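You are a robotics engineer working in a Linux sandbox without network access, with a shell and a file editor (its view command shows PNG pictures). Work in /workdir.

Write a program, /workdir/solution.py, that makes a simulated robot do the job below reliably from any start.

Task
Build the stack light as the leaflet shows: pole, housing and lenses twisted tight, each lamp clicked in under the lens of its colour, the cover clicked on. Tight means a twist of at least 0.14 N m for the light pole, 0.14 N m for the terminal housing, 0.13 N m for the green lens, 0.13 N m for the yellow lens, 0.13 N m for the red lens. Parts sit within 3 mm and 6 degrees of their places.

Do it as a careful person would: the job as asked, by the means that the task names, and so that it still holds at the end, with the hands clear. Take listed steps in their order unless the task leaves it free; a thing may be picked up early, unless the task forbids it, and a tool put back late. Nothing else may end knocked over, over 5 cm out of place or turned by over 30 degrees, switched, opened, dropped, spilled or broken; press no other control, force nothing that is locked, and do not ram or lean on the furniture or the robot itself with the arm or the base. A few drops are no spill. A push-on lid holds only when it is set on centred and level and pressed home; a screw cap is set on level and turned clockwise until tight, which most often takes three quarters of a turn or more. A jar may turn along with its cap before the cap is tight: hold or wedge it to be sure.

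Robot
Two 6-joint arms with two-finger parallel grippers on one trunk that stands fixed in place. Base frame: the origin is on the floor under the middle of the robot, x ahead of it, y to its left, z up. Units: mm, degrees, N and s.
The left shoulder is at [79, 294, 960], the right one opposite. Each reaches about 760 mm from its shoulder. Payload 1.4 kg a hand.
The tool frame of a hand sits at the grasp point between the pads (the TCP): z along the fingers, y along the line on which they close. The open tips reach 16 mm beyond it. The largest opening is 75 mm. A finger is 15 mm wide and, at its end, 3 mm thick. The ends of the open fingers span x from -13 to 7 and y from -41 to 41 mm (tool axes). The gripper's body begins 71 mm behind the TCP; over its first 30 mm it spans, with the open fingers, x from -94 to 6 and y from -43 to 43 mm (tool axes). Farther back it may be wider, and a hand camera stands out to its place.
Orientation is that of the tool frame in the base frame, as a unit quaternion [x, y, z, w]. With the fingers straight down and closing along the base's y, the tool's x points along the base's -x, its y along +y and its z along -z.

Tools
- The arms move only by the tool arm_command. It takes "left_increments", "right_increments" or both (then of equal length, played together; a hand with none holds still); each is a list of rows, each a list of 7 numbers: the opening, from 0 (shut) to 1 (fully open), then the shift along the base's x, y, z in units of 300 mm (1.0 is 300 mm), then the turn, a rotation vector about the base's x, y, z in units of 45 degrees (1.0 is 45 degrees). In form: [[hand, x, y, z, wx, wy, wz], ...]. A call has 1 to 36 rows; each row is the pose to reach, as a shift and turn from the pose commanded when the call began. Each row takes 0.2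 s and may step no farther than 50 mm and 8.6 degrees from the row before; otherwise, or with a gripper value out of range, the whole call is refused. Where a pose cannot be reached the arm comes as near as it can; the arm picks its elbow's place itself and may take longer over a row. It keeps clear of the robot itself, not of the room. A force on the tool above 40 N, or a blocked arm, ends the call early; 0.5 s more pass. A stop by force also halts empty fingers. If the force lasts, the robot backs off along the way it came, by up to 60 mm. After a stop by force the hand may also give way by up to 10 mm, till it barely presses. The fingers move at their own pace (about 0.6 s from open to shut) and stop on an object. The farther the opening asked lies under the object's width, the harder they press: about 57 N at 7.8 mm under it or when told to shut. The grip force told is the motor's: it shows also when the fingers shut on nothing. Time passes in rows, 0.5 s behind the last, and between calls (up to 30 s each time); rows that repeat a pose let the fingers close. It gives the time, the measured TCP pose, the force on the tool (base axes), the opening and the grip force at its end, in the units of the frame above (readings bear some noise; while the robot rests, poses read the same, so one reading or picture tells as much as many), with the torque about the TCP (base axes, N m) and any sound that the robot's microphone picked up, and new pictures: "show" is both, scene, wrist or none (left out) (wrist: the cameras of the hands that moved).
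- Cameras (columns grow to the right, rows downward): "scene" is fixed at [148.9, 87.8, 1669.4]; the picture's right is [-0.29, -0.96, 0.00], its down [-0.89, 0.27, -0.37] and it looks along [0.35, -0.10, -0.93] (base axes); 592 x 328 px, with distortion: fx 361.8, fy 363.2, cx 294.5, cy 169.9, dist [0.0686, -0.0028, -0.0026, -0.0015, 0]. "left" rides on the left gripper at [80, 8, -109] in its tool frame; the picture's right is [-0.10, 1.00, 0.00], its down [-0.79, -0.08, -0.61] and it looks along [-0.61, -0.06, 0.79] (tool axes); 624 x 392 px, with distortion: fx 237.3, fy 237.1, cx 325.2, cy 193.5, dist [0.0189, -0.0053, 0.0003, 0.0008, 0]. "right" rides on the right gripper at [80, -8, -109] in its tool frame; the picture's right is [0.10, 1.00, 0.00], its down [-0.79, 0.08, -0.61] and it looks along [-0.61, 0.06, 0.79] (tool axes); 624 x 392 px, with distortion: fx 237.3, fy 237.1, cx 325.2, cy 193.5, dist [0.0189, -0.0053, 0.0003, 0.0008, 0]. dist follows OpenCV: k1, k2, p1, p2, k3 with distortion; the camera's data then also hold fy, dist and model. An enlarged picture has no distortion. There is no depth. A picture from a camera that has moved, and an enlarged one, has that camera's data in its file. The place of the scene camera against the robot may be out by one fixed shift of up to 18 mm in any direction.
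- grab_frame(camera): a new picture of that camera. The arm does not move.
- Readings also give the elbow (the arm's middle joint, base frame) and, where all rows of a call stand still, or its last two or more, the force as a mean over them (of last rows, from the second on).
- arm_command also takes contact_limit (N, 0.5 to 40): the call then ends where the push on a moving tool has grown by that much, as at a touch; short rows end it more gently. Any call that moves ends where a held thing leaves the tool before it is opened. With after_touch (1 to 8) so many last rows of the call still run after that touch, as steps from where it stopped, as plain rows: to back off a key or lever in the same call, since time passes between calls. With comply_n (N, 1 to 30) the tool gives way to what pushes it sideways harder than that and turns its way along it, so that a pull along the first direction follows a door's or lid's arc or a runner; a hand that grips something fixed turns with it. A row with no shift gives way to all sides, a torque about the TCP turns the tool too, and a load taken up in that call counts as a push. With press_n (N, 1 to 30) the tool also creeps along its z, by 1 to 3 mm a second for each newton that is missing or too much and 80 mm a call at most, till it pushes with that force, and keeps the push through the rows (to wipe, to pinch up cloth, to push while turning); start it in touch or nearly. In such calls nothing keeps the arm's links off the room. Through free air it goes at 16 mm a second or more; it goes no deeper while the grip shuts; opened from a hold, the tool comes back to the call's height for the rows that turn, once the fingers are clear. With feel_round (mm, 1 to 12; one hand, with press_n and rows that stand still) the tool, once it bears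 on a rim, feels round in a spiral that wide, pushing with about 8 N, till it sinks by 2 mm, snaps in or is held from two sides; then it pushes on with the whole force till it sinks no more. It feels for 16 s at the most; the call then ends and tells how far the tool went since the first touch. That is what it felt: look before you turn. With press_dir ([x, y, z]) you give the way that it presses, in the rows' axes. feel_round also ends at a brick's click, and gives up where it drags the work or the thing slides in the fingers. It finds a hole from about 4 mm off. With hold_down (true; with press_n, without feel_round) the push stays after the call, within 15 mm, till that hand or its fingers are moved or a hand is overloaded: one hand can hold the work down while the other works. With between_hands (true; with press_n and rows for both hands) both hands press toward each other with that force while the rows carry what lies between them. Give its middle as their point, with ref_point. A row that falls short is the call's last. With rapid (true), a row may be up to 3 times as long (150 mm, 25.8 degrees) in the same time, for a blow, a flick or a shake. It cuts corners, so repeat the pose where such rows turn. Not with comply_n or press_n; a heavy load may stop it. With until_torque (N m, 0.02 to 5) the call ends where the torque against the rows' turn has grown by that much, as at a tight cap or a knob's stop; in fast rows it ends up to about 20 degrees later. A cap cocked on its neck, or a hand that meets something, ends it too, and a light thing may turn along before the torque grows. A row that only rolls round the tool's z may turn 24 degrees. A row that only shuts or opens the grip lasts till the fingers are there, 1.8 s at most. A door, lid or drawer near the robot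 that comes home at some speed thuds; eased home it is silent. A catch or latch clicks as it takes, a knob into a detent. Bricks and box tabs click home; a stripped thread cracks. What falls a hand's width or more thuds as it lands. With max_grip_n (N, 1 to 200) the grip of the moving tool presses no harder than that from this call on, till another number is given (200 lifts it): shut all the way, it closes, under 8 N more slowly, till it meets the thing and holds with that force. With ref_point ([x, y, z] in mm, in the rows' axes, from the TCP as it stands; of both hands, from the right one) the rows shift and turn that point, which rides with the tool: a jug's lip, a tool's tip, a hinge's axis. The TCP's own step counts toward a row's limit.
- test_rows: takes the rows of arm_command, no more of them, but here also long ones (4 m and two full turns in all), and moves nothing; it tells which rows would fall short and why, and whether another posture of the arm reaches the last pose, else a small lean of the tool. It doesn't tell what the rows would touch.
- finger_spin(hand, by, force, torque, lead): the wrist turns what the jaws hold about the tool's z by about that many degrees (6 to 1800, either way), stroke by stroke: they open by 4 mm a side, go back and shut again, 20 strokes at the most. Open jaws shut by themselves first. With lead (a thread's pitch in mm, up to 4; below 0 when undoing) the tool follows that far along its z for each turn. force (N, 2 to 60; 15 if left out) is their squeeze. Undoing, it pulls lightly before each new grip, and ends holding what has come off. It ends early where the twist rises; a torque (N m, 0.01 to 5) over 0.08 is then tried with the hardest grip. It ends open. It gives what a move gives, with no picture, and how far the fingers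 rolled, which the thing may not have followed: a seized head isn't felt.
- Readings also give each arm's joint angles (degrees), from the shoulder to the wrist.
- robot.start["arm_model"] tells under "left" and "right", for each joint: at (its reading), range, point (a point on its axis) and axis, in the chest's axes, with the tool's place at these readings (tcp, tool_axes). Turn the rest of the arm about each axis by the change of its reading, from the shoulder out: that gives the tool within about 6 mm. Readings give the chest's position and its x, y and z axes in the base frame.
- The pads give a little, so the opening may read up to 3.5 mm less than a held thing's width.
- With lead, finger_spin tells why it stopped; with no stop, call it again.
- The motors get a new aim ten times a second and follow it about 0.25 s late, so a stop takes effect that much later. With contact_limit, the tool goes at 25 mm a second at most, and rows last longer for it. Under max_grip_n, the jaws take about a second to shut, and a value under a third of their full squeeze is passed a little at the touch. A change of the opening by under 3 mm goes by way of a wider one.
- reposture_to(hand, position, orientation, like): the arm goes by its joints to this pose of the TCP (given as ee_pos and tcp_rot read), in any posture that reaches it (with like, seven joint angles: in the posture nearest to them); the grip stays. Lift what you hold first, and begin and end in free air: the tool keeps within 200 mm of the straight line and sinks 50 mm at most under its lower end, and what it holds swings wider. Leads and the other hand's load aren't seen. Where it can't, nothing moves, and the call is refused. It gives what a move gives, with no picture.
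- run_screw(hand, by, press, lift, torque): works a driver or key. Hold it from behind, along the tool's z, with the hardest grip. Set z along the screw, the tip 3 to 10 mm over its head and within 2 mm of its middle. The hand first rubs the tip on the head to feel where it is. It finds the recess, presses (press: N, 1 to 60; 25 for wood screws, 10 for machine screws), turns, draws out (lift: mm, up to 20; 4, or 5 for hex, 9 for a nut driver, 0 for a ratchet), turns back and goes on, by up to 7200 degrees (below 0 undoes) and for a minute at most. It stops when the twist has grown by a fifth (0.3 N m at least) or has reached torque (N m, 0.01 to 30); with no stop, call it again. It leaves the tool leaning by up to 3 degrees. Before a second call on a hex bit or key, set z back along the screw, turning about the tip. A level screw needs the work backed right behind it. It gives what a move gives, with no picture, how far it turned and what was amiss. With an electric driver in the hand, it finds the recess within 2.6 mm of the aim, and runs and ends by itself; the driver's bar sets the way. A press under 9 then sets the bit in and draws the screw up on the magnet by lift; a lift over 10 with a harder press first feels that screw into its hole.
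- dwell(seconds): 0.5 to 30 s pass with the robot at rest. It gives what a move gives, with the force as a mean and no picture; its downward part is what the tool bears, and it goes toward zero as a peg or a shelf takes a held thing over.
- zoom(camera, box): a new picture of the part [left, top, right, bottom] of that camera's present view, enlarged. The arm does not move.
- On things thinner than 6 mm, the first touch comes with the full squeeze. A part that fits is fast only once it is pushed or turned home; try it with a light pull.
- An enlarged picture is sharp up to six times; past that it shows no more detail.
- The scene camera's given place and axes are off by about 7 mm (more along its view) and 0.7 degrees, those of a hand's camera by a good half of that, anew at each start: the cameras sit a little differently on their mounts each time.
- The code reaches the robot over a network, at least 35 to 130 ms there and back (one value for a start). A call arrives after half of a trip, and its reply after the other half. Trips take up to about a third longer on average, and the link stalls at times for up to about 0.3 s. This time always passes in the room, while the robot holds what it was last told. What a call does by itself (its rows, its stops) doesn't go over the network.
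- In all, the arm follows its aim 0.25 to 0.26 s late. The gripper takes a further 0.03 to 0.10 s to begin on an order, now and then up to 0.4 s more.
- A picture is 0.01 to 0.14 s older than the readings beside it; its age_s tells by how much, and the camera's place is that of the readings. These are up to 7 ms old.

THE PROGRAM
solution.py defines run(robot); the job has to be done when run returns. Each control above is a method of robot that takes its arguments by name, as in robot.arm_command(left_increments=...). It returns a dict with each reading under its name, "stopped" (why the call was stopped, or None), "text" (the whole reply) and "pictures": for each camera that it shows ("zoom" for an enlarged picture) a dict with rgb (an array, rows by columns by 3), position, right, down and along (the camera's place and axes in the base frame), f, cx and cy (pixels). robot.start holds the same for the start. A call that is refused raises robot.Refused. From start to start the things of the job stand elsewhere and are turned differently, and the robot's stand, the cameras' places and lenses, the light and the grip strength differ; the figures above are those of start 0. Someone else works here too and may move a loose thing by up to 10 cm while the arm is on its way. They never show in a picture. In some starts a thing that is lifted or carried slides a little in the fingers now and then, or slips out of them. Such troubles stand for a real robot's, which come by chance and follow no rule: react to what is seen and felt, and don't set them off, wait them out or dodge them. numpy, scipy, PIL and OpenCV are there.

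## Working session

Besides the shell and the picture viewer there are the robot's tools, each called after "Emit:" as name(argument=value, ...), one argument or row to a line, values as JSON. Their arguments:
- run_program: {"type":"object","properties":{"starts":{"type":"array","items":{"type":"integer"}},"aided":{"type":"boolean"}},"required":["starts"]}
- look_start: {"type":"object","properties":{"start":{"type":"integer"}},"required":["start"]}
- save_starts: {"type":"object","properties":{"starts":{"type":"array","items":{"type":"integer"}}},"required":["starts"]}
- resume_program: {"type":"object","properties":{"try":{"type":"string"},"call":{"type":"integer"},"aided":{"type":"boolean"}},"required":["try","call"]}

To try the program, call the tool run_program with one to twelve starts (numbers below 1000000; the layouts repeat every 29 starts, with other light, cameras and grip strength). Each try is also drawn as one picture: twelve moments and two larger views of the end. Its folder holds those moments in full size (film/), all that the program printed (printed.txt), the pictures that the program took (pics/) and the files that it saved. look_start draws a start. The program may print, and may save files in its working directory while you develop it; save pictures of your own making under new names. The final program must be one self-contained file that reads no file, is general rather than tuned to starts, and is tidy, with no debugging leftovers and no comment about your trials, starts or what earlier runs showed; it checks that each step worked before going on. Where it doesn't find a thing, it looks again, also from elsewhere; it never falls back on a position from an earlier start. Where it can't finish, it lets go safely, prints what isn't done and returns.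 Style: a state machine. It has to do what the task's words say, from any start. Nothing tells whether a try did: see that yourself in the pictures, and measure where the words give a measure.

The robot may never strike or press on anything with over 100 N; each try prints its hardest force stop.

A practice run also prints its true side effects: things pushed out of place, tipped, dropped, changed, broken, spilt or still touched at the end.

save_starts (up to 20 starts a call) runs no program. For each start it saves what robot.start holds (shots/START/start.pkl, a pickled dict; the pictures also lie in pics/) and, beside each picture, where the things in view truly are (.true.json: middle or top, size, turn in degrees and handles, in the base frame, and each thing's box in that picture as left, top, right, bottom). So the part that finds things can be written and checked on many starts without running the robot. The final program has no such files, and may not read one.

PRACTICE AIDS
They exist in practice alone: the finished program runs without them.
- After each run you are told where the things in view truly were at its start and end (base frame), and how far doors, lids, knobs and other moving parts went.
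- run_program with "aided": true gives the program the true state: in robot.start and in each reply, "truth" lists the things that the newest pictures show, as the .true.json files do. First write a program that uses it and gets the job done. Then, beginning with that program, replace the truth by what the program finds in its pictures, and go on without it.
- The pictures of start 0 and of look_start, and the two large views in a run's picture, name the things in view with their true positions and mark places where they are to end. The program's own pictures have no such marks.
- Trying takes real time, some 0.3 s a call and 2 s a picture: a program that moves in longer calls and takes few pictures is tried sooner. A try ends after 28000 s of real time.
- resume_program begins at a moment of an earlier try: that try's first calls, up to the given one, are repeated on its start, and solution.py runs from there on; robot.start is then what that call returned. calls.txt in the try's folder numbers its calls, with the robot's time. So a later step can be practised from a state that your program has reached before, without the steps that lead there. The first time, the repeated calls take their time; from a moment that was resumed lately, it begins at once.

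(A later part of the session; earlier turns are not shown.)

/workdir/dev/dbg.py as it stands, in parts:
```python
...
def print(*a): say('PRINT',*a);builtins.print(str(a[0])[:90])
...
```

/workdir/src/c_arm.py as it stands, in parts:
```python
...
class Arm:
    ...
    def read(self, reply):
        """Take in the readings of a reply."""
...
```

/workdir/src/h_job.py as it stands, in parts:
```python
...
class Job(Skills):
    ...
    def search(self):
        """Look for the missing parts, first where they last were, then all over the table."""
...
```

Emit:
run_program(
  starts=[0,1,2,3,4,5,6,7,8,9],
  aided=true,
)

```text
start 0: the program ran to its end; ended at 1477 s after 725 calls; force stops 0; side effects: none; picture: runs/022_start0/film.png
truly, at the start (base frame, mm): light foot middle [333.0, 150.0, 754.0], turned -127.0 degrees; light pole middle [416.0, 37.0, 769.0], turned 146.0 degrees; terminal housing middle [272.0, 39.0, 760.0], turned 48.0 degrees; green lamp insert middle [599.0, 5.0, 757.0], turned -161.0 degrees; green lens middle [633.0, -168.0, 766.0], turned -116.0 degrees; yellow lamp insert middle [511.0, 44.0, 757.0], turned 166.0 degrees; yellow lens middle [357.0, -22.0, 766.0], turned 17.0 degrees; red lamp insert middle [610.0, 109.0, 757.0], turned -72.0 degrees; red lens middle [522.0, -34.0, 766.0], turned -120.0 degrees; top cover middle [371.0, 268.0, 747.0], turned 165.0 degrees; guard post middle [222.0, 319.0, 755.0], turned -45.0 degrees; lamp holder middle [488.0, -113.0, 747.0], turned -45.0 degrees; stack light leaflet middle [719.0, 280.0, 873.0], turned -44.0 degrees
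truly, at the end (base frame, mm): light foot middle [332.0, 147.0, 754.0], turned 132.0 degrees; terminal housing middle [332.0, 147.0, 830.0], turned -13.0 degrees; green lens middle [332.0, 147.0, 871.0], turned 124.0 degrees; yellow lens middle [332.0, 147.0, 917.0], turned -105.0 degrees; red lens middle [332.0, 147.0, 963.0], turned 131.0 degrees; top cover middle [332.0, 147.0, 991.0], turned 141.0 degrees; guard post middle [222.0, 319.0, 755.0], turned -45.0 degrees; guard post middle [169.0, 363.0, 755.0], turned -45.0 degrees; lamp holder middle [488.0, -113.0, 747.0], turned -45.0 degrees
pick (red lamp): the red lamp is gone from its place
The stack light is built.

start 1: the program ran to its end; ended at 386 s after 167 calls; force stops 0; side effects: none; picture: runs/022_start1/film.png
truly, at the start (base frame, mm): light foot middle [525.0, 235.0, 754.0], turned -31.0 degrees; light pole middle [685.0, 162.0, 769.0], turned -52.0 degrees; terminal housing middle [387.0, 97.0, 760.0], turned 49.0 degrees; green lamp insert middle [533.0, 94.0, 757.0], turned -31.0 degrees; green lens middle [536.0, -185.0, 766.0], turned -18.0 degrees; yellow lamp insert middle [602.0, -62.0, 757.0], turned -36.0 degrees; yellow lens middle [491.0, 52.0, 766.0], turned 74.0 degrees; red lamp insert middle [360.0, 219.0, 757.0], turned 59.0 degrees; red lens middle [564.0, -15.0, 766.0], turned 157.0 degrees; top cover middle [429.0, 347.0, 747.0], turned 117.0 degrees; guard post middle [292.0, 319.0, 755.0], turned -45.0 degrees; guard post middle [240.0, 363.0, 755.0], turned -45.0 degrees; guard post middle [188.0, 407.0, 755.0], turned -45.0 degrees; lamp holder middle [559.0, -113.0, 747.0], turned -45.0 degrees
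truly, at the end (base frame, mm): light foot middle [301.0, 117.0, 754.0], turned -72.0 degrees; light pole middle [685.0, 162.0, 769.0], turned -52.0 degrees; terminal housing middle [387.0, 97.0, 760.0], turned 49.0 degrees; green lamp insert middle [533.0, 94.0, 757.0], turned -31.0 degrees; green lens middle [536.0, -185.0, 766.0], turned -18.0 degrees; yellow lamp insert middle [602.0, -62.0, 757.0], turned -36.0 degrees; yellow lens middle [491.0, 52.0, 766.0], turned 74.0 degrees; red lamp insert middle [360.0, 219.0, 757.0], turned 59.0 degrees; red lens middle [564.0, -15.0, 766.0], turned 157.0 degrees; top cover middle [429.0, 347.0, 747.0], turned 117.0 degrees; guard post middle [292.0, 319.0, 755.0], turned -45.0 degrees; guard post middle [240.0, 363.0, 755.0], turned -45.0 degrees; guard post middle [188.0, 407.0, 755.0], turned -45.0 degrees
pick (light pole): the light pole is gone from its place
pick (light pole): the light pole is gone from its place
pick (light pole): the light pole is gone from its place
pick (light pole): the light pole is gone from its place
pick (light pole): the light pole is gone from its place
pick (light pole): the light pole is gone from its place
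pick (light pole): the light pole is gone from its place
Not done: light pole, terminal housing, green lamp, green lens, yellow lamp, yellow lens,

start 2: the program ran to its end; ended at 1481 s after 755 calls; force stops 0; side effects: none; picture: runs/022_start2/film.png
truly, at the start (base frame, mm): light foot middle [465.0, -80.0, 754.0], turned 147.0 degrees; light pole middle [455.0, 163.0, 769.0], turned 157.0 degrees; terminal housing middle [307.0, -93.0, 760.0], turned -32.0 degrees; green lamp insert middle [480.0, 53.0, 757.0], turned 39.0 degrees; green lens middle [757.0, -151.0, 766.0], turned 85.0 degrees; yellow lamp insert middle [600.0, -76.0, 757.0], turned -105.0 degrees; yellow lens middle [332.0, 10.0, 766.0], turned -55.0 degrees; red lamp insert middle [616.0, -199.0, 757.0], turned 5.0 degrees; red lens middle [439.0, -200.0, 766.0], turned 146.0 degrees; top cover middle [562.0, -14.0, 747.0], turned 46.0 degrees; guard post middle [292.0, 178.0, 755.0], turned -45.0 degrees; guard post middle [240.0, 222.0, 755.0], turned -45.0 degrees; guard post middle [188.0, 265.0, 755.0], turned -45.0 degrees; lamp holder middle [559.0, -255.0, 747.0], turned -45.0 degrees
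truly, at the end (base frame, mm): light foot middle [371.0, 123.0, 754.0], turned 28.0 degrees; light pole middle [371.0, 123.0, 790.0], turned 14.0 degrees; terminal housing middle [371.0, 123.0, 830.0], turned -73.0 degrees; green lens middle [371.0, 123.0, 871.0], turned -86.0 degrees; yellow lens middle [371.0, 123.0, 917.0], turned 154.0 degrees; red lens middle [371.0, 123.0, 963.0], turned 25.0 degrees; top cover middle [371.0, 123.0, 991.0], turned 48.0 degrees; guard post middle [240.0, 222.0, 755.0], turned -45.0 degrees; guard post middle [188.0, 265.0, 755.0], turned -45.0 degrees; guard post middle [292.0, 178.0, 755.0], turned -45.0 degrees; lamp holder middle [559.0, -255.0, 747.0], turned -45.0 degrees
pick (red lamp): the red lamp is gone from its place
The stack light is built.

start 3: the program ran to its end; ended at 1636 s after 803 calls; force stops 0; side effects: none; picture: runs/022_start3/film.png
truly, at the start (base frame, mm): light foot middle [657.0, 21.0, 754.0], turned -61.0 degrees; light pole middle [388.0, 218.0, 769.0], turned -156.0 degrees; terminal housing middle [350.0, 321.0, 760.0], turned 92.0 degrees; green lamp insert middle [527.0, -86.0, 757.0], turned 127.0 degrees; green lens middle [518.0, 173.0, 766.0], turned 164.0 degrees; yellow lamp insert middle [520.0, -38.0, 757.0], turned 113.0 degrees; yellow lens middle [475.0, 39.0, 766.0], turned 145.0 degrees; red lamp insert middle [596.0, -194.0, 757.0], turned -29.0 degrees; red lens middle [386.0, 9.0, 766.0], turned 22.0 degrees; top cover middle [277.0, 164.0, 747.0], turned -99.0 degrees; guard post middle [222.0, 319.0, 755.0], turned -45.0 degrees; guard post middle [169.0, 363.0, 755.0], turned -45.0 degrees; stack light leaflet middle [597.0, 350.0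, 873.0], turned -48.0 degrees; guard post middle [117.0, 407.0, 755.0], turned -45.0 degrees; lamp holder middle [488.0, -113.0, 747.0], turned -45.0 degrees
truly, at the end (base frame, mm): light foot middle [323.0, 94.0, 754.0], turned 115.0 degrees; light pole middle [323.0, 94.0, 790.0], turned 7.0 degrees; terminal housing middle [323.0, 94.0, 830.0], turned -104.0 degrees; green lens middle [323.0, 94.0, 871.0], turned -82.0 degrees; yellow lens middle [323.0, 94.0, 917.0], turned -15.0 degrees; red lens middle [323.0, 94.0, 963.0], turned -113.0 degrees; top cover middle [323.0, 94.0, 991.0], turned -69.0 degrees; stack light leaflet middle [597.0, 350.0, 873.0], turned -48.0 degrees; guard post middle [117.0, 407.0, 755.0], turned -45.0 degrees; lamp holder middle [488.0, -113.0, 747.0], turned -45.0 degrees
pick (light foot): stopped in row 3 (left hand): the arm was blocked; the commanded pose i
recover (light foot): stopped in row 3 (left hand): the arm was blocked; the commanded pos
pick (yellow lamp): the yellow lamp is gone from its place
set_on (red lamp): no view of the light was found
The stack light is built.

start 4: the program ran to its end; ended at 1567 s after 812 calls; force stops 0; side effects: none; picture: runs/022_start4/film.png
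truly, at the start (base frame, mm): light foot middle [462.0, 109.0, 754.0], turned -137.0 degrees; light pole middle [394.0, 249.0, 769.0], turned 77.0 degrees; terminal housing middle [344.0, 51.0, 760.0], turned -155.0 degrees; green lamp insert middle [345.0, -31.0, 757.0], turned 46.0 degrees; green lens middle [684.0, -82.0, 766.0], turned 14.0 degrees; yellow lamp insert middle [594.0, 34.0, 757.0], turned -104.0 degrees; yellow lens middle [555.0, 178.0, 766.0], turned 35.0 degrees; red lamp insert middle [304.0, -40.0, 757.0], turned -149.0 degrees; red lens middle [416.0, -6.0, 766.0], turned 52.0 degrees; top cover middle [634.0, 90.0, 747.0], turned 150.0 degrees; lamp holder middle [488.0, -113.0, 747.0], turned -45.0 degrees; guard post middle [222.0, 319.0, 755.0], turned -45.0 degrees; guard post middle [169.0, 363.0, 755.0], turned -45.0 degrees; guard post middle [117.0, 407.0, 755.0], turned -45.0 degrees; stack light leaflet middle [731.0, 269.0, 873.0], turned -39.0 degrees
truly, at the end (base frame, mm): light foot middle [309.0, 150.0, 754.0], turned 75.0 degrees; terminal housing middle [309.0, 150.0, 830.0], turned 94.0 degrees; green lens middle [309.0, 150.0, 871.0], turned -134.0 degrees; yellow lens middle [309.0, 150.0, 917.0], turned -139.0 degrees; red lens middle [309.0, 150.0, 963.0], turned -84.0 degrees; top cover middle [309.0, 150.0, 991.0], turned 139.0 degrees; guard post middle [222.0, 319.0, 755.0], turned -45.0 degrees; guard post middle [169.0, 363.0, 755.0], turned -45.0 degrees; guard post middle [117.0, 407.0, 755.0], turned -45.0 degrees; lamp holder middle [488.0, -113.0, 747.0], turned -45.0 degrees
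pick (green lamp): the green lamp is gone from its place
pick (green lens): the green lens is gone from its place
pick (green lens): a pose is out of reach
pick (green lens): the green lens is gone from its place
pick (green lens): a pose is out of reach
pick (green lens): the green lens is gone from its place
pick (green lens): the green lens is gone from its place
pick (yellow lamp): the yellow lamp is gone from its place
The stack light is built.

start 5: the program ran to its end; ended at 1026 s after 467 calls; force stops 0; side effects: none; picture: runs/022_start5/film.png
truly, at the start (base frame, mm): light foot middle [490.0, 117.0, 754.0], turned 27.0 degrees; light pole middle [507.0, -106.0, 769.0], turned -5.0 degrees; terminal housing middle [294.0, -119.0, 760.0], turned 71.0 degrees; green lamp insert middle [509.0, -174.0, 757.0], turned 92.0 degrees; green lens middle [508.0, -38.0, 766.0], turned -114.0 degrees; yellow lamp insert middle [372.0, 57.0, 757.0], turned 140.0 degrees; yellow lens middle [578.0, -175.0, 766.0], turned -124.0 degrees; red lamp insert middle [602.0, 54.0, 757.0], turned 121.0 degrees; red lens middle [512.0, 260.0, 766.0], turned -96.0 degrees; top cover middle [596.0, 242.0, 747.0], turned 161.0 degrees; cross rail middle [330.0, 660.0, 755.0], turned -91.0 degrees; cross rail middle [405.0, 660.0, 755.0], turned -91.0 degrees; guard post middle [470.0, 505.0, 755.0], turned -90.0 degrees; lamp holder middle [365.0, -125.0, 747.0], turned -90.0 degrees; guard post middle [476.0, 437.0, 755.0], turned -90.0 degrees; guard post middle [482.0, 369.0, 755.0], turned -90.0 degrees
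truly, at the end (base frame, mm): light foot middle [378.0, 237.0, 754.0], turned 23.0 degrees; light pole middle [378.0, 237.0, 790.0], turned 32.0 degrees; terminal housing middle [274.0, -251.0, 760.0], turned -105.0 degrees; green lamp insert middle [509.0, -174.0, 757.0], turned 92.0 degrees; green lens middle [508.0, -38.0, 766.0], turned -114.0 degrees; yellow lamp insert middle [372.0, 57.0, 757.0], turned 140.0 degrees; yellow lens middle [578.0, -175.0, 766.0], turned -124.0 degrees; red lamp insert middle [602.0, 54.0, 757.0], turned 121.0 degrees; red lens middle [512.0, 260.0, 766.0], turned -96.0 degrees; top cover middle [596.0, 242.0, 747.0], turned 161.0 degrees; guard post middle [482.0, 369.0, 755.0], turned -90.0 degrees; guard post middle [476.0, 437.0, 755.0], turned -90.0 degrees; guard post middle [470.0, 505.0, 755.0], turned -90.0 degrees; lamp holder middle [365.0, -125.0, 747.0], turned -90.0 degrees; cross rail middle [330.0, 660.0, 755.0], turned -91.0 degrees; cross rail middle [405.0, 660.0, 755.0], turned -91.0 degrees
pick (light foot): the light foot is gone from its place
pick (terminal housing): stopped in row 10 (left hand): the held thing left the tool; the 
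pick (terminal housing): the terminal housing is gone from its place
pick (terminal housing): the terminal housing is gone from its place
pick (terminal housing): the terminal housing is gone from its place
search (terminal housing): a part was not found
search (terminal housing): a part was not found
pick (terminal housing): the terminal housing is gone from its place
pick (terminal housing): the terminal housing is gone from its place
Not done: terminal housing, green lamp, green lens, yellow lamp, yellow lens, red lamp, re

start 6: the program ran to its end; ended at 1511 s after 757 calls; force stops 0; side effects: none; picture: runs/022_start6/film.png
truly, at the start (base frame, mm): light foot middle [563.0, 25.0, 754.0], turned -101.0 degrees; light pole middle [415.0, -50.0, 769.0], turned 88.0 degrees; terminal housing middle [417.0, 162.0, 760.0], turned -160.0 degrees; green lamp insert middle [348.0, -45.0, 757.0], turned -61.0 degrees; green lens middle [480.0, 98.0, 766.0], turned 151.0 degrees; yellow lamp insert middle [457.0, -32.0, 757.0], turned -57.0 degrees; yellow lens middle [270.0, -7.0, 766.0], turned -124.0 degrees; red lamp insert middle [346.0, 37.0, 757.0], turned 60.0 degrees; red lens middle [583.0, -140.0, 766.0], turned -108.0 degrees; top cover middle [325.0, 226.0, 747.0], turned -143.0 degrees; guard post middle [222.0, 249.0, 755.0], turned -45.0 degrees; guard post middle [169.0, 292.0, 755.0], turned -45.0 degrees; stack light leaflet middle [674.0, 227.0, 873.0], turned -51.0 degrees; guard post middle [117.0, 336.0, 755.0], turned -45.0 degrees; lamp holder middle [488.0, -184.0, 747.0], turned -45.0 degrees
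truly, at the end (base frame, mm): light foot middle [278.0, 122.0, 754.0], turned 90.0 degrees; light pole middle [278.0, 122.0, 790.0], turned -91.0 degrees; terminal housing middle [278.0, 122.0, 830.0], turned 88.0 degrees; green lens middle [278.0, 122.0, 871.0], turned -27.0 degrees; yellow lens middle [278.0, 122.0, 917.0], turned 125.0 degrees; red lens middle [278.0, 122.0, 963.0], turned 157.0 degrees; top cover middle [278.0, 122.0, 991.0], turned -155.0 degrees; guard post middle [222.0, 249.0, 755.0], turned -45.0 degrees; lamp holder middle [488.0, -184.0, 747.0], turned -45.0 degrees; stack light leaflet middle [674.0, 227.0, 873.0], turned -51.0 degrees
pick (light foot): the light pole is gone from its place
pick (light foot): the light pole is gone from its place
pick (light foot): the light pole is gone from its place
pick (light foot): the light foot is gone from its place
pick (red lamp): the red lamp is gone from its place
pick (red lamp): the red lamp is gone from its place
set_on (red lens): no view of the light was found
The stack light is built.

start 7: the program ran to its end; ended at 460 s after 245 calls; force stops 0; side effects: none; picture: runs/022_start7/film.png
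truly, at the start (base frame, mm): light foot middle [571.0, -124.0, 754.0], turned 39.0 degrees; light pole middle [438.0, 93.0, 769.0], turned 31.0 degrees; terminal housing middle [455.0, 229.0, 760.0], turned -125.0 degrees; green lamp insert middle [479.0, -12.0, 757.0], turned 8.0 degrees; green lens middle [365.0, 47.0, 766.0], turned -84.0 degrees; yellow lamp insert middle [452.0, -229.0, 757.0], turned 97.0 degrees; yellow lens middle [564.0, 144.0, 766.0], turned 173.0 degrees; red lamp insert middle [387.0, 114.0, 757.0], turned 129.0 degrees; red lens middle [622.0, 82.0, 766.0], turned 63.0 degrees; top cover middle [268.0, 212.0, 747.0], turned 150.0 degrees; lamp holder middle [417.0, -113.0, 747.0], turned -45.0 degrees; guard post middle [151.0, 319.0, 755.0], turned -45.0 degrees; stack light leaflet middle [608.0, 328.0, 873.0], turned -42.0 degrees; guard post middle [99.0, 363.0, 755.0], turned -45.0 degrees
truly, at the end (base frame, mm): light foot middle [301.0, -59.0, 754.0], turned 77.0 degrees; light pole middle [478.0, 77.0, 769.0], turned 33.0 degrees; terminal housing middle [455.0, 229.0, 760.0], turned -125.0 degrees; green lamp insert middle [479.0, -12.0, 757.0], turned 8.0 degrees; green lens middle [365.0, 47.0, 766.0], turned -84.0 degrees; yellow lamp insert middle [452.0, -229.0, 757.0], turned 97.0 degrees; yellow lens middle [564.0, 144.0, 766.0], turned 173.0 degrees; red lamp insert middle [387.0, 114.0, 757.0], turned 129.0 degrees; red lens middle [622.0, 82.0, 766.0], turned 63.0 degrees; top cover middle [268.0, 212.0, 747.0], turned 150.0 degrees; stack light leaflet middle [608.0, 328.0, 873.0], turned -42.0 degrees; guard post middle [151.0, 319.0, 755.0], turned -45.0 degrees; guard post middle [99.0, 363.0, 755.0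], turned -45.0 degrees; lamp holder middle [417.0, -113.0, 747.0], turned -45.0 degrees
set_on (light pole): a pose was out of reach
set_on (light pole): a pose was out of reach
pick (light pole): stopped in row 10 (right hand): the held thing left the tool; the comma
set_on (light pole): a pose was out of reach
set_on (light pole): a pose was out of reach
set_on (light pole): a pose was out of reach
set_on (light pole): a pose was out of reach
Not done: light pole, terminal housing, green lamp, green lens, yellow lamp, yellow lens,

start 8: the program ran to its end; ended at 1628 s after 825 calls; force stops 0; side effects: none; picture: runs/022_start8/film.png
truly, at the start (base frame, mm): light foot middle [482.0, 233.0, 754.0], turned -40.0 degrees; light pole middle [319.0, 107.0, 769.0], turned 45.0 degrees; terminal housing middle [380.0, 135.0, 760.0], turned 148.0 degrees; green lamp insert middle [715.0, -256.0, 757.0], turned 150.0 degrees; green lens middle [415.0, -77.0, 766.0], turned -48.0 degrees; yellow lamp insert middle [607.0, 31.0, 757.0], turned 114.0 degrees; yellow lens middle [467.0, 64.0, 766.0], turned 162.0 degrees; red lamp insert middle [677.0, 67.0, 757.0], turned 81.0 degrees; red lens middle [602.0, -109.0, 766.0], turned -35.0 degrees; top cover middle [557.0, 163.0, 747.0], turned 123.0 degrees; guard post middle [292.0, 248.0, 755.0], turned -45.0 degrees; guard post middle [240.0, 292.0, 755.0], turned -45.0 degrees; lamp holder middle [559.0, -184.0, 747.0], turned -45.0 degrees
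truly, at the end (base frame, mm): light foot middle [378.0, 203.0, 754.0], turned 172.0 degrees; light pole middle [378.0, 203.0, 790.0], turned -76.0 degrees; terminal housing middle [378.0, 203.0, 830.0], turned -7.0 degrees; green lens middle [378.0, 203.0, 871.0], turned 148.0 degrees; yellow lens middle [378.0, 203.0, 917.0], turned 6.0 degrees; red lens middle [378.0, 203.0, 963.0], turned -89.0 degrees; top cover middle [378.0, 203.0, 991.0], turned 122.0 degrees; guard post middle [240.0, 292.0, 755.0], turned -45.0 degrees; guard post middle [292.0, 248.0, 755.0], turned -45.0 degrees; lamp holder middle [559.0, -184.0, 747.0], turned -45.0 degrees; bench guard leaflet middle [250.0, 731.0, 873.0], turned -45.0 degrees; guard foot middle [60.0, 541.0, 753.0], turned -45.0 degrees
pick (light foot): the terminal housing is gone from its place
pick (yellow lamp): the yellow lamp is gone from its place
pick (yellow lamp): the yellow lamp is gone from its place
pick (yellow lamp): the yellow lamp is gone from its place
The stack light is built.

start 9: the program ran to its end; ended at 1278 s after 668 calls; force stops 0; side effects: none; picture: runs/022_start9/film.png
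truly, at the start (base frame, mm): light foot middle [321.0, 136.0, 754.0], turned -28.0 degrees; light pole middle [414.0, 68.0, 769.0], turned 36.0 degrees; terminal housing middle [366.0, -34.0, 760.0], turned 145.0 degrees; green lamp insert middle [421.0, -199.0, 757.0], turned 71.0 degrees; green lens middle [453.0, -4.0, 766.0], turned 24.0 degrees; yellow lamp insert middle [515.0, -117.0, 757.0], turned 145.0 degrees; yellow lens middle [473.0, 104.0, 766.0], turned 114.0 degrees; red lamp insert middle [559.0, -119.0, 757.0], turned 132.0 degrees; red lens middle [696.0, -51.0, 766.0], turned 97.0 degrees; top cover middle [569.0, 46.0, 747.0], turned 114.0 degrees; guard post middle [222.0, 249.0, 755.0], turned -45.0 degrees; stack light leaflet middle [716.0, 166.0, 873.0], turned -44.0 degrees; lamp holder middle [488.0, -184.0, 747.0], turned -45.0 degrees
truly, at the end (base frame, mm): light foot middle [316.0, 139.0, 754.0], turned -156.0 degrees; light pole middle [316.0, 139.0, 790.0], turned -114.0 degrees; terminal housing middle [316.0, 139.0, 830.0], turned 35.0 degrees; green lens middle [316.0, 139.0, 871.0], turned -166.0 degrees; yellow lens middle [316.0, 139.0, 917.0], turned -53.0 degrees; red lens middle [316.0, 139.0, 963.0], turned -36.0 degrees; top cover middle [316.0, 139.0, 991.0], turned 108.0 degrees; lamp holder middle [488.0, -184.0, 747.0], turned -45.0 degrees; bench guard leaflet middle [180.0, 731.0, 873.0], turned -45.0 degrees
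pick (red lamp): the red lamp is gone from its place
The stack light is built.
```

```bash
cd /workdir; cat > dev/ev.py <<'E'
import sys,glob,re
for d in sorted(glob.glob(f'/workdir/runs/{sys.argv[1]}*'),key=lambda d:int(d.split('start')[1])):
    L=open(d+'/log.txt').read().split('\n');print('==',d[14:],L[-2][:60]);st='';lo='';snd=''
    for i,l in enumerate(L):
        w=l.split()
        if 'STATE' in l: st=w[3]+' '+w[4]
        if ' obs ' in l: lo=l
        if 'heard' in l: snd+=f" {w[0]}:{st[:2]}{st[-1]}:{re.search('heard: ([a-z, ]*)',l)[1]}"
        if 'JUMP' in l: print('  ',st,l[:100])
        if 'PRINT' in l and 'built' not in l and 'Not done' not in l:
            q=re.findall(r'\w\?\[[^]]*\]t\d+',L[i+1]);print('  ',w[0],st,l.split('): ',1)[-1][:60].replace(' from its place',''),'|',' '.join(lo.split()[3:])[:60] if 'gone' in l or 'seen' in l else re.sub('.*can: ','',L[i-1])[:90] if 'REPLY' in L[i-1] and 'reach' in l else '',*q)
    print('   sounds',snd)
E
python3 dev/ev.py 022
```

```text
== 022_start0 725 1477s real 2142.31 cpu 96.99
   pick g 319 666s JUMP green lamp 0.5 0.84 [ 1.54 -0.79 -0.    0.    0.    0.  ]
   set_on g 345 727s JUMP green lamp 0.65 0.77 [-0.92 -0.17  1.34  0.01  0.01 -0.01]
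   press g 348 731s JUMP green lamp 0.59 0.74 [-1.35 -0.07  1.35  0.03  0.   -0.02]
   press g 353 738s JUMP green lamp 0.71 0.97 [ 0.79 -0.28 -0.32  0.01 -0.01 -0.  ]
   press y 492 1033s JUMP yellow lamp 0.72 0.86 [ 0.62 -0.37 -1.29  0.   -0.   -0.  ]
   561 pick r the red lamp is gone | left x3.8 r0.45 r?[610.0, 109.0, 757.0]t0
   pick r 568 1174s JUMP red lamp 0.33 0.46 [ 0.36 -0.   -0.    0.    0.    0.  ]
   pick r 570 1177s JUMP red lamp 0.59 0.84 [ 1.39 -0.52 -0.    0.    0.   -0.  ]
   set_on r 595 1240s JUMP red lamp 0.75 0.91 [-0.11 -0.02  0.94 -0.02  0.    0.01]
   press r 610 1261s JUMP red lamp 0.65 0.87 [ 0.72 -0.25 -1.35  0.01 -0.02 -0.  ]
   sounds  344:seg:snap 483:sey:snap 601:ser:snap 713:seC:snap
== 022_start1 167 386s real 481.91 cpu 51.27
   62 pick P the light pole is gone | left x2.8 P0.01 P?[685.0, 162.0, 769.0]t0
   80 pick P the light pole is gone | left x2.7 P0.23 P?[685.0, 162.0, 769.0]t0
   92 pick P the light pole is gone | left x2.8 P0.05 P?[685.0, 162.0, 769.0]t0
   110 pick P the light pole is gone | left x2.7 P0.05 P?[685.0, 162.0, 769.0]t0
   128 pick P the light pole is gone | left x2.8 P0.01 P?[685.0, 162.0, 769.0]t0
   143 pick P the light pole is gone | left x2.8 P0.05 P?[685.0, 162.0, 769.0]t0
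   158 pick P the light pole is gone | left x2.8 P0.09 P?[685.0, 162.0, 769.0]t0
   sounds 
== 022_start2 755 1481s real 2199.41 cpu 103.45
   pick G 379 768s JUMP green lens 0.71 0.9 [-1.21 -4.41  0.    0.   -0.   -0.  ]
   pick y 463 927s JUMP yellow lamp 0.6 0.79 [ 1.04  0.37 -0.   -0.   -0.   -0.  ]
   574 pick r the red lamp is gone | right x4.3 r0.17 r?[616.0, -199.0, 757.0]t0
   pick r 583 1158s JUMP red lamp 0.71 0.9 [ 0.84  0.84 -0.    0.    0.   -0.  ]
   pick r 607 1207s JUMP red lamp 0.74 0.92 [-0.13 -1.92 -0.    0.   -0.   -0.  ]
   press r 644 1276s JUMP red lamp 0.6 0.72 [-1.66 -0.05  1.02  0.06  0.01 -0.03]
   sounds  365:prg:snap 505:pry:snap 643:prr:snap 743:seC:snap
== 022_start3 803 1636s real 2365.86 cpu 116.83
   42 pick F stopped in row 3 (left hand): the arm was blocked; the comma | 
   44 recover F stopped in row 3 (left hand): the arm was blocked; the comma | 
   set_down F 49 109s JUMP light foot 0.34 0.88 [-1.14  0.04  0.56  0.07 -0.   -0.07]
   set_on g 388 801s JUMP green lamp 0.74 0.89 [ 0.16 -0.01 -0.92 -0.02 -0.02  0.01]
   press g 407 838s JUMP green lamp 0.69 0.86 [-1.23  0.23  1.87  0.01 -0.01 -0.  ]
   479 pick y the yellow lamp is gone | left x3.9 y0.24 Y0.92 y?[520.0, -38.0, 757.0]t0
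   set_on y 533 1103s JUMP yellow lamp 0.54 0.67 [-0.91 -0.26  1.4   0.01  0.01 -0.01]
   press y 541 1114s JUMP yellow lamp 0.66 0.81 [ 0.33 -0.26 -0.27 -0.01  0.01  0.  ]
   set_on Y 581 1194s JUMP yellow lens 0.33 1.0 [ 1.79  0.01 -0.44 -0.05  0.    0.03]
   642 set_on r no view of the light was found | 
   pick r 659 1363s JUMP red lamp 0.78 0.95 [ 0.36 -1.66 -0.    0.   -0.    0.  ]
   sounds  405:prg:snap 532:sey:snap 678:ser:snap 791:seC:snap
== 022_start4 812 1567s real 2333.98 cpu 119.05
   twist P 107 205s JUMP light pole 0.46 0.59 [-0.    0.03 -0.43 -0.    0.02 -0.  ]
   pick H 192 385s JUMP terminal housing 0.66 0.79 [ 0.26 -0.15 -0.    0.   -0.   -0.  ]
   337 pick g the green lamp is gone | left x3.9 g0.52 r0.50 R0.95 g?[345.0, -31.0, 757.0]t0
   pick g 351 699s JUMP green lamp 0.47 0.79 [ 0.43 -0.14 -0.    0.    0.    0.  ]
   set_on g 379 764s JUMP green lamp 0.77 0.92 [-0.46 -0.11  1.18 -0.01  0.    0.01]
   401 pick G the green lens is gone | right x1.8 G0.16 G?[684.0, -82.0, 766.0]t0
   pick G 412 827s JUMP green lens 0.01 0.9 [ 4.64  0.17 -0.    0.    0.   -0.  ]
   412 pick G a pose is out of reach | 
   416 pick G the green lens is gone | right x1.8 G0.02 G?[684.0, -82.0, 766.0]t0
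   pick G 423 844s JUMP green lens 0.03 0.52 [ 1.65  0.08 -0.01  0.    0.   -0.  ]
   423 pick G a pose is out of reach | 
   425 pick G the green lens is gone | right x1.0 G0.01 G?[684.0, -82.0, 766.0]t0
   432 pick G the green lens is gone | right x2.2 G0.01 G?[684.0, -82.0, 766.0]t0
   542 pick y the yellow lamp is gone | left x3.9 y0.31 C0.80 y?[594.0, 34.0, 757.0]t0
   set_on r 695 1351s JUMP red lamp 0.61 0.74 [-1.1  -0.19  1.01  0.03  0.01 -0.01]
   sounds  391:prg:snap 593:sey:snap 694:ser:snap 800:seC:snap
== 022_start5 467 1026s real 1312.86 cpu 156.5
   35 pick F the light foot is gone | left x1.9 F0.01 P0.83 G1.00 r1.00 C1.00 F?[434.0, 131.0, 754.0]t0
   230 pick H stopped in row 10 (left hand): the held thing left the tool; | 
   265 pick H the terminal housing is gone | right x3.6 H0.01 H?[274.0, -251.0, 760.0]t180
   294 pick H the terminal housing is gone | right x3.5 H0.02 H?[274.0, -251.0, 760.0]t180
   323 pick H the terminal housing is gone | right x3.5 H0.02 H?[274.0, -251.0, 760.0]t180
   351 search H a part was not found |  H?[274.0, -251.0, 760.0]t180
   380 search H a part was not found |  H?[274.0, -251.0, 760.0]t180
   410 pick H the terminal housing is gone | right x3.5 H0.02 H?[274.0, -251.0, 760.0]t180
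   439 pick H the terminal housing is gone | right x3.5 H0.02 H?[274.0, -251.0, 760.0]t180
   sounds 
== 022_start6 757 1511s real 2253.01 cpu 135.18
   32 pick F the light pole is gone | left x1.0 F0.96 P0.00 y0.93 R0.98 P?[415.0, -50.0, 769.0]t0
   39 pick F the light pole is gone | left x1.0 F0.96 P0.08 y0.98 R0.99 P?[415.0, -50.0, 769.0]t0
   47 pick F the light pole is gone | left x1.0 F0.95 P0.20 y0.94 R0.98 P?[415.0, -50.0, 769.0]t0
   58 pick F the light foot is gone | left x1.7 F0.01 G1.00 R0.98 F?[504.0, 7.0, 754.0]t0
   pick g 370 794s JUMP green lamp 0.53 0.71 [ 0.26 -0.09 -0.   -0.   -0.   -0.  ]
   press g 393 831s JUMP green lamp 0.71 0.83 [-1.   -0.09  1.54  0.01  0.   -0.  ]
   pick y 461 947s JUMP yellow lamp 0.15 0.78 [ 1.89 -1.78 -0.    0.    0.    0.  ]
   press y 487 984s JUMP yellow lamp 0.32 0.48 [-0.02  0.09  0.15  0.01  0.01  0.  ]
   560 pick r the red lamp is gone | left x4.3 r0.40 r?[346.0, 37.0, 757.0]t0
   571 pick r the red lamp is gone | left x4.2 r0.44 r?[346.0, 37.0, 757.0]t0
   pick r 581 1182s JUMP red lamp 0.38 0.9 [ 1.77 -0.65 -0.   -0.   -0.   -0.  ]
   set_on r 594 1206s JUMP red lamp 0.77 0.9 [-0.72  0.09  2.13 -0.02 -0.01  0.01]
   press r 620 1260s JUMP red lamp 0.61 0.8 [-0.99  0.2   0.68  0.03 -0.01 -0.01]
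   641 set_on R no view of the light was found | 
   sounds  392:prg:snap 477:sey:snap 616:ser:snap 745:seC:snap
== 022_start7 245 460s real 645.0 cpu 55.32
   70 set_on P a pose was out of reach | row 25 (row 25: the arm would meet the robot's body; short by 17.0 mm and 2.0 degrees)"]
   98 set_on P a pose was out of reach | row 1 (row 1: the arm would meet the robot's body; short by 4.0 mm and 0.0 degrees)"]
   121 pick P stopped in row 10 (right hand): the held thing left the tool | 
   145 set_on P a pose was out of reach | row 25 (row 25: the arm would meet the robot's body; short by 18.0 mm and 2.0 degrees)"]
   173 set_on P a pose was out of reach | row 2 (row 2: the arm would meet the robot's body; short by 10.0 mm and 0.0 degrees)"]
   203 set_on P a pose was out of reach | row 1 (row 1: the arm would meet the robot's body; short by 4.0 mm and 0.0 degrees)"]
   231 set_on P a pose was out of reach | row 1 (row 1: the arm would meet the robot's body; short by 5.0 mm and 0.0 degrees)"]
   sounds 
== 022_start8 825 1628s real 2479.91 cpu 122.84
   32 pick F the terminal housing is gone | left x1.0 F0.97 P0.68 H0.00 G0.99 y0.95 Y0.99 r1.00 C1.00 H?[434.0, 154.0, 760.0]t0
   set_on g 383 792s JUMP green lamp 0.61 0.82 [-0.17  0.01  0.63 -0.01  0.    0.01]
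   set_on g 386 797s JUMP green lamp 0.7 0.86 [ 0.01  0.04  0.3  -0.02 -0.    0.02]
   set_on g 402 826s JUMP green lamp 0.64 0.82 [-0.52  0.03  1.11 -0.01  0.    0.01]
   492 pick y the yellow lamp is gone | left x3.9 y0.33 r0.94 y?[607.0, 31.0, 757.0]t0
   500 pick y the yellow lamp is gone | left x1.0 y0.20 r0.03 R0.01 y?[607.0, 31.0, 757.0]t0 r?[677.0, 67.0, 757.0]t0
   510 pick y the yellow lamp is gone | left x3.8 y0.19 r0.00 y?[607.0, 31.0, 757.0]t0
   press y 551 1116s JUMP yellow lamp 0.59 0.78 [-1.18 -0.02  1.84  0.01 -0.   -0.01]
   press y 556 1122s JUMP yellow lamp 0.72 0.88 [ 0.66 -0.26 -2.13  0.06 -0.02 -0.  ]
   pick r 633 1270s JUMP red lamp 0.73 0.86 [ 2.18 -1.42 -0.   -0.    0.   -0.  ]
   press r 688 1376s JUMP red lamp 0.57 0.73 [-1.17  0.05  1.92  0.01 -0.01 -0.  ]
   sounds  416:prg:snap 550:pry:snap 684:ser:snap 816:prC:snap
== 022_start9 668 1278s real 2012.45 cpu 97.59
   pick g 298 614s JUMP green lamp 0.77 0.9 [ 0.73 -1.4  -0.   -0.   -0.   -0.  ]
   set_on g 314 645s JUMP green lamp 0.67 0.84 [-0.31 -0.05  0.92 -0.01 -0.    0.01]
   set_on g 330 682s JUMP green lamp 0.53 0.67 [-0.64 -0.26  1.16 -0.    0.    0.  ]
   press g 333 686s JUMP green lamp 0.54 0.75 [-0.99 -0.28  1.3   0.01  0.01 -0.01]
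   press g 338 693s JUMP green lamp 0.65 0.79 [ 0.63 -0.35 -0.7   0.01 -0.01 -0.  ]
   set_on y 417 833s JUMP yellow lamp 0.69 0.9 [-0.45 -0.21  1.02 -0.    0.01  0.  ]
   set_on y 424 844s JUMP yellow lamp 0.55 0.71 [-0.98  0.07  1.37  0.01 -0.01 -0.01]
   press y 427 848s JUMP yellow lamp 0.55 0.71 [-0.73 -0.07  1.05  0.   -0.   -0.  ]
   press y 432 855s JUMP yellow lamp 0.62 0.87 [ 0.76 -0.34 -0.94  0.   -0.01 -0.  ]
   488 pick r the red lamp is gone | right x3.9 r0.27 r?[559.0, -119.0, 757.0]t0
   pick r 497 964s JUMP red lamp 0.6 0.89 [ 0.8  1.2 -0.   0.  -0.  -0. ]
   pick r 524 1018s JUMP red lamp 0.72 0.89 [ 0.9  -1.72  0.    0.    0.    0.  ]
   set_on r 541 1046s JUMP red lamp 0.56 0.76 [-1.4  -0.14  1.11  0.04  0.01 -0.02]
   sounds  329:seg:snap 423:sey:snap 540:ser:snap 656:seC:snap
```

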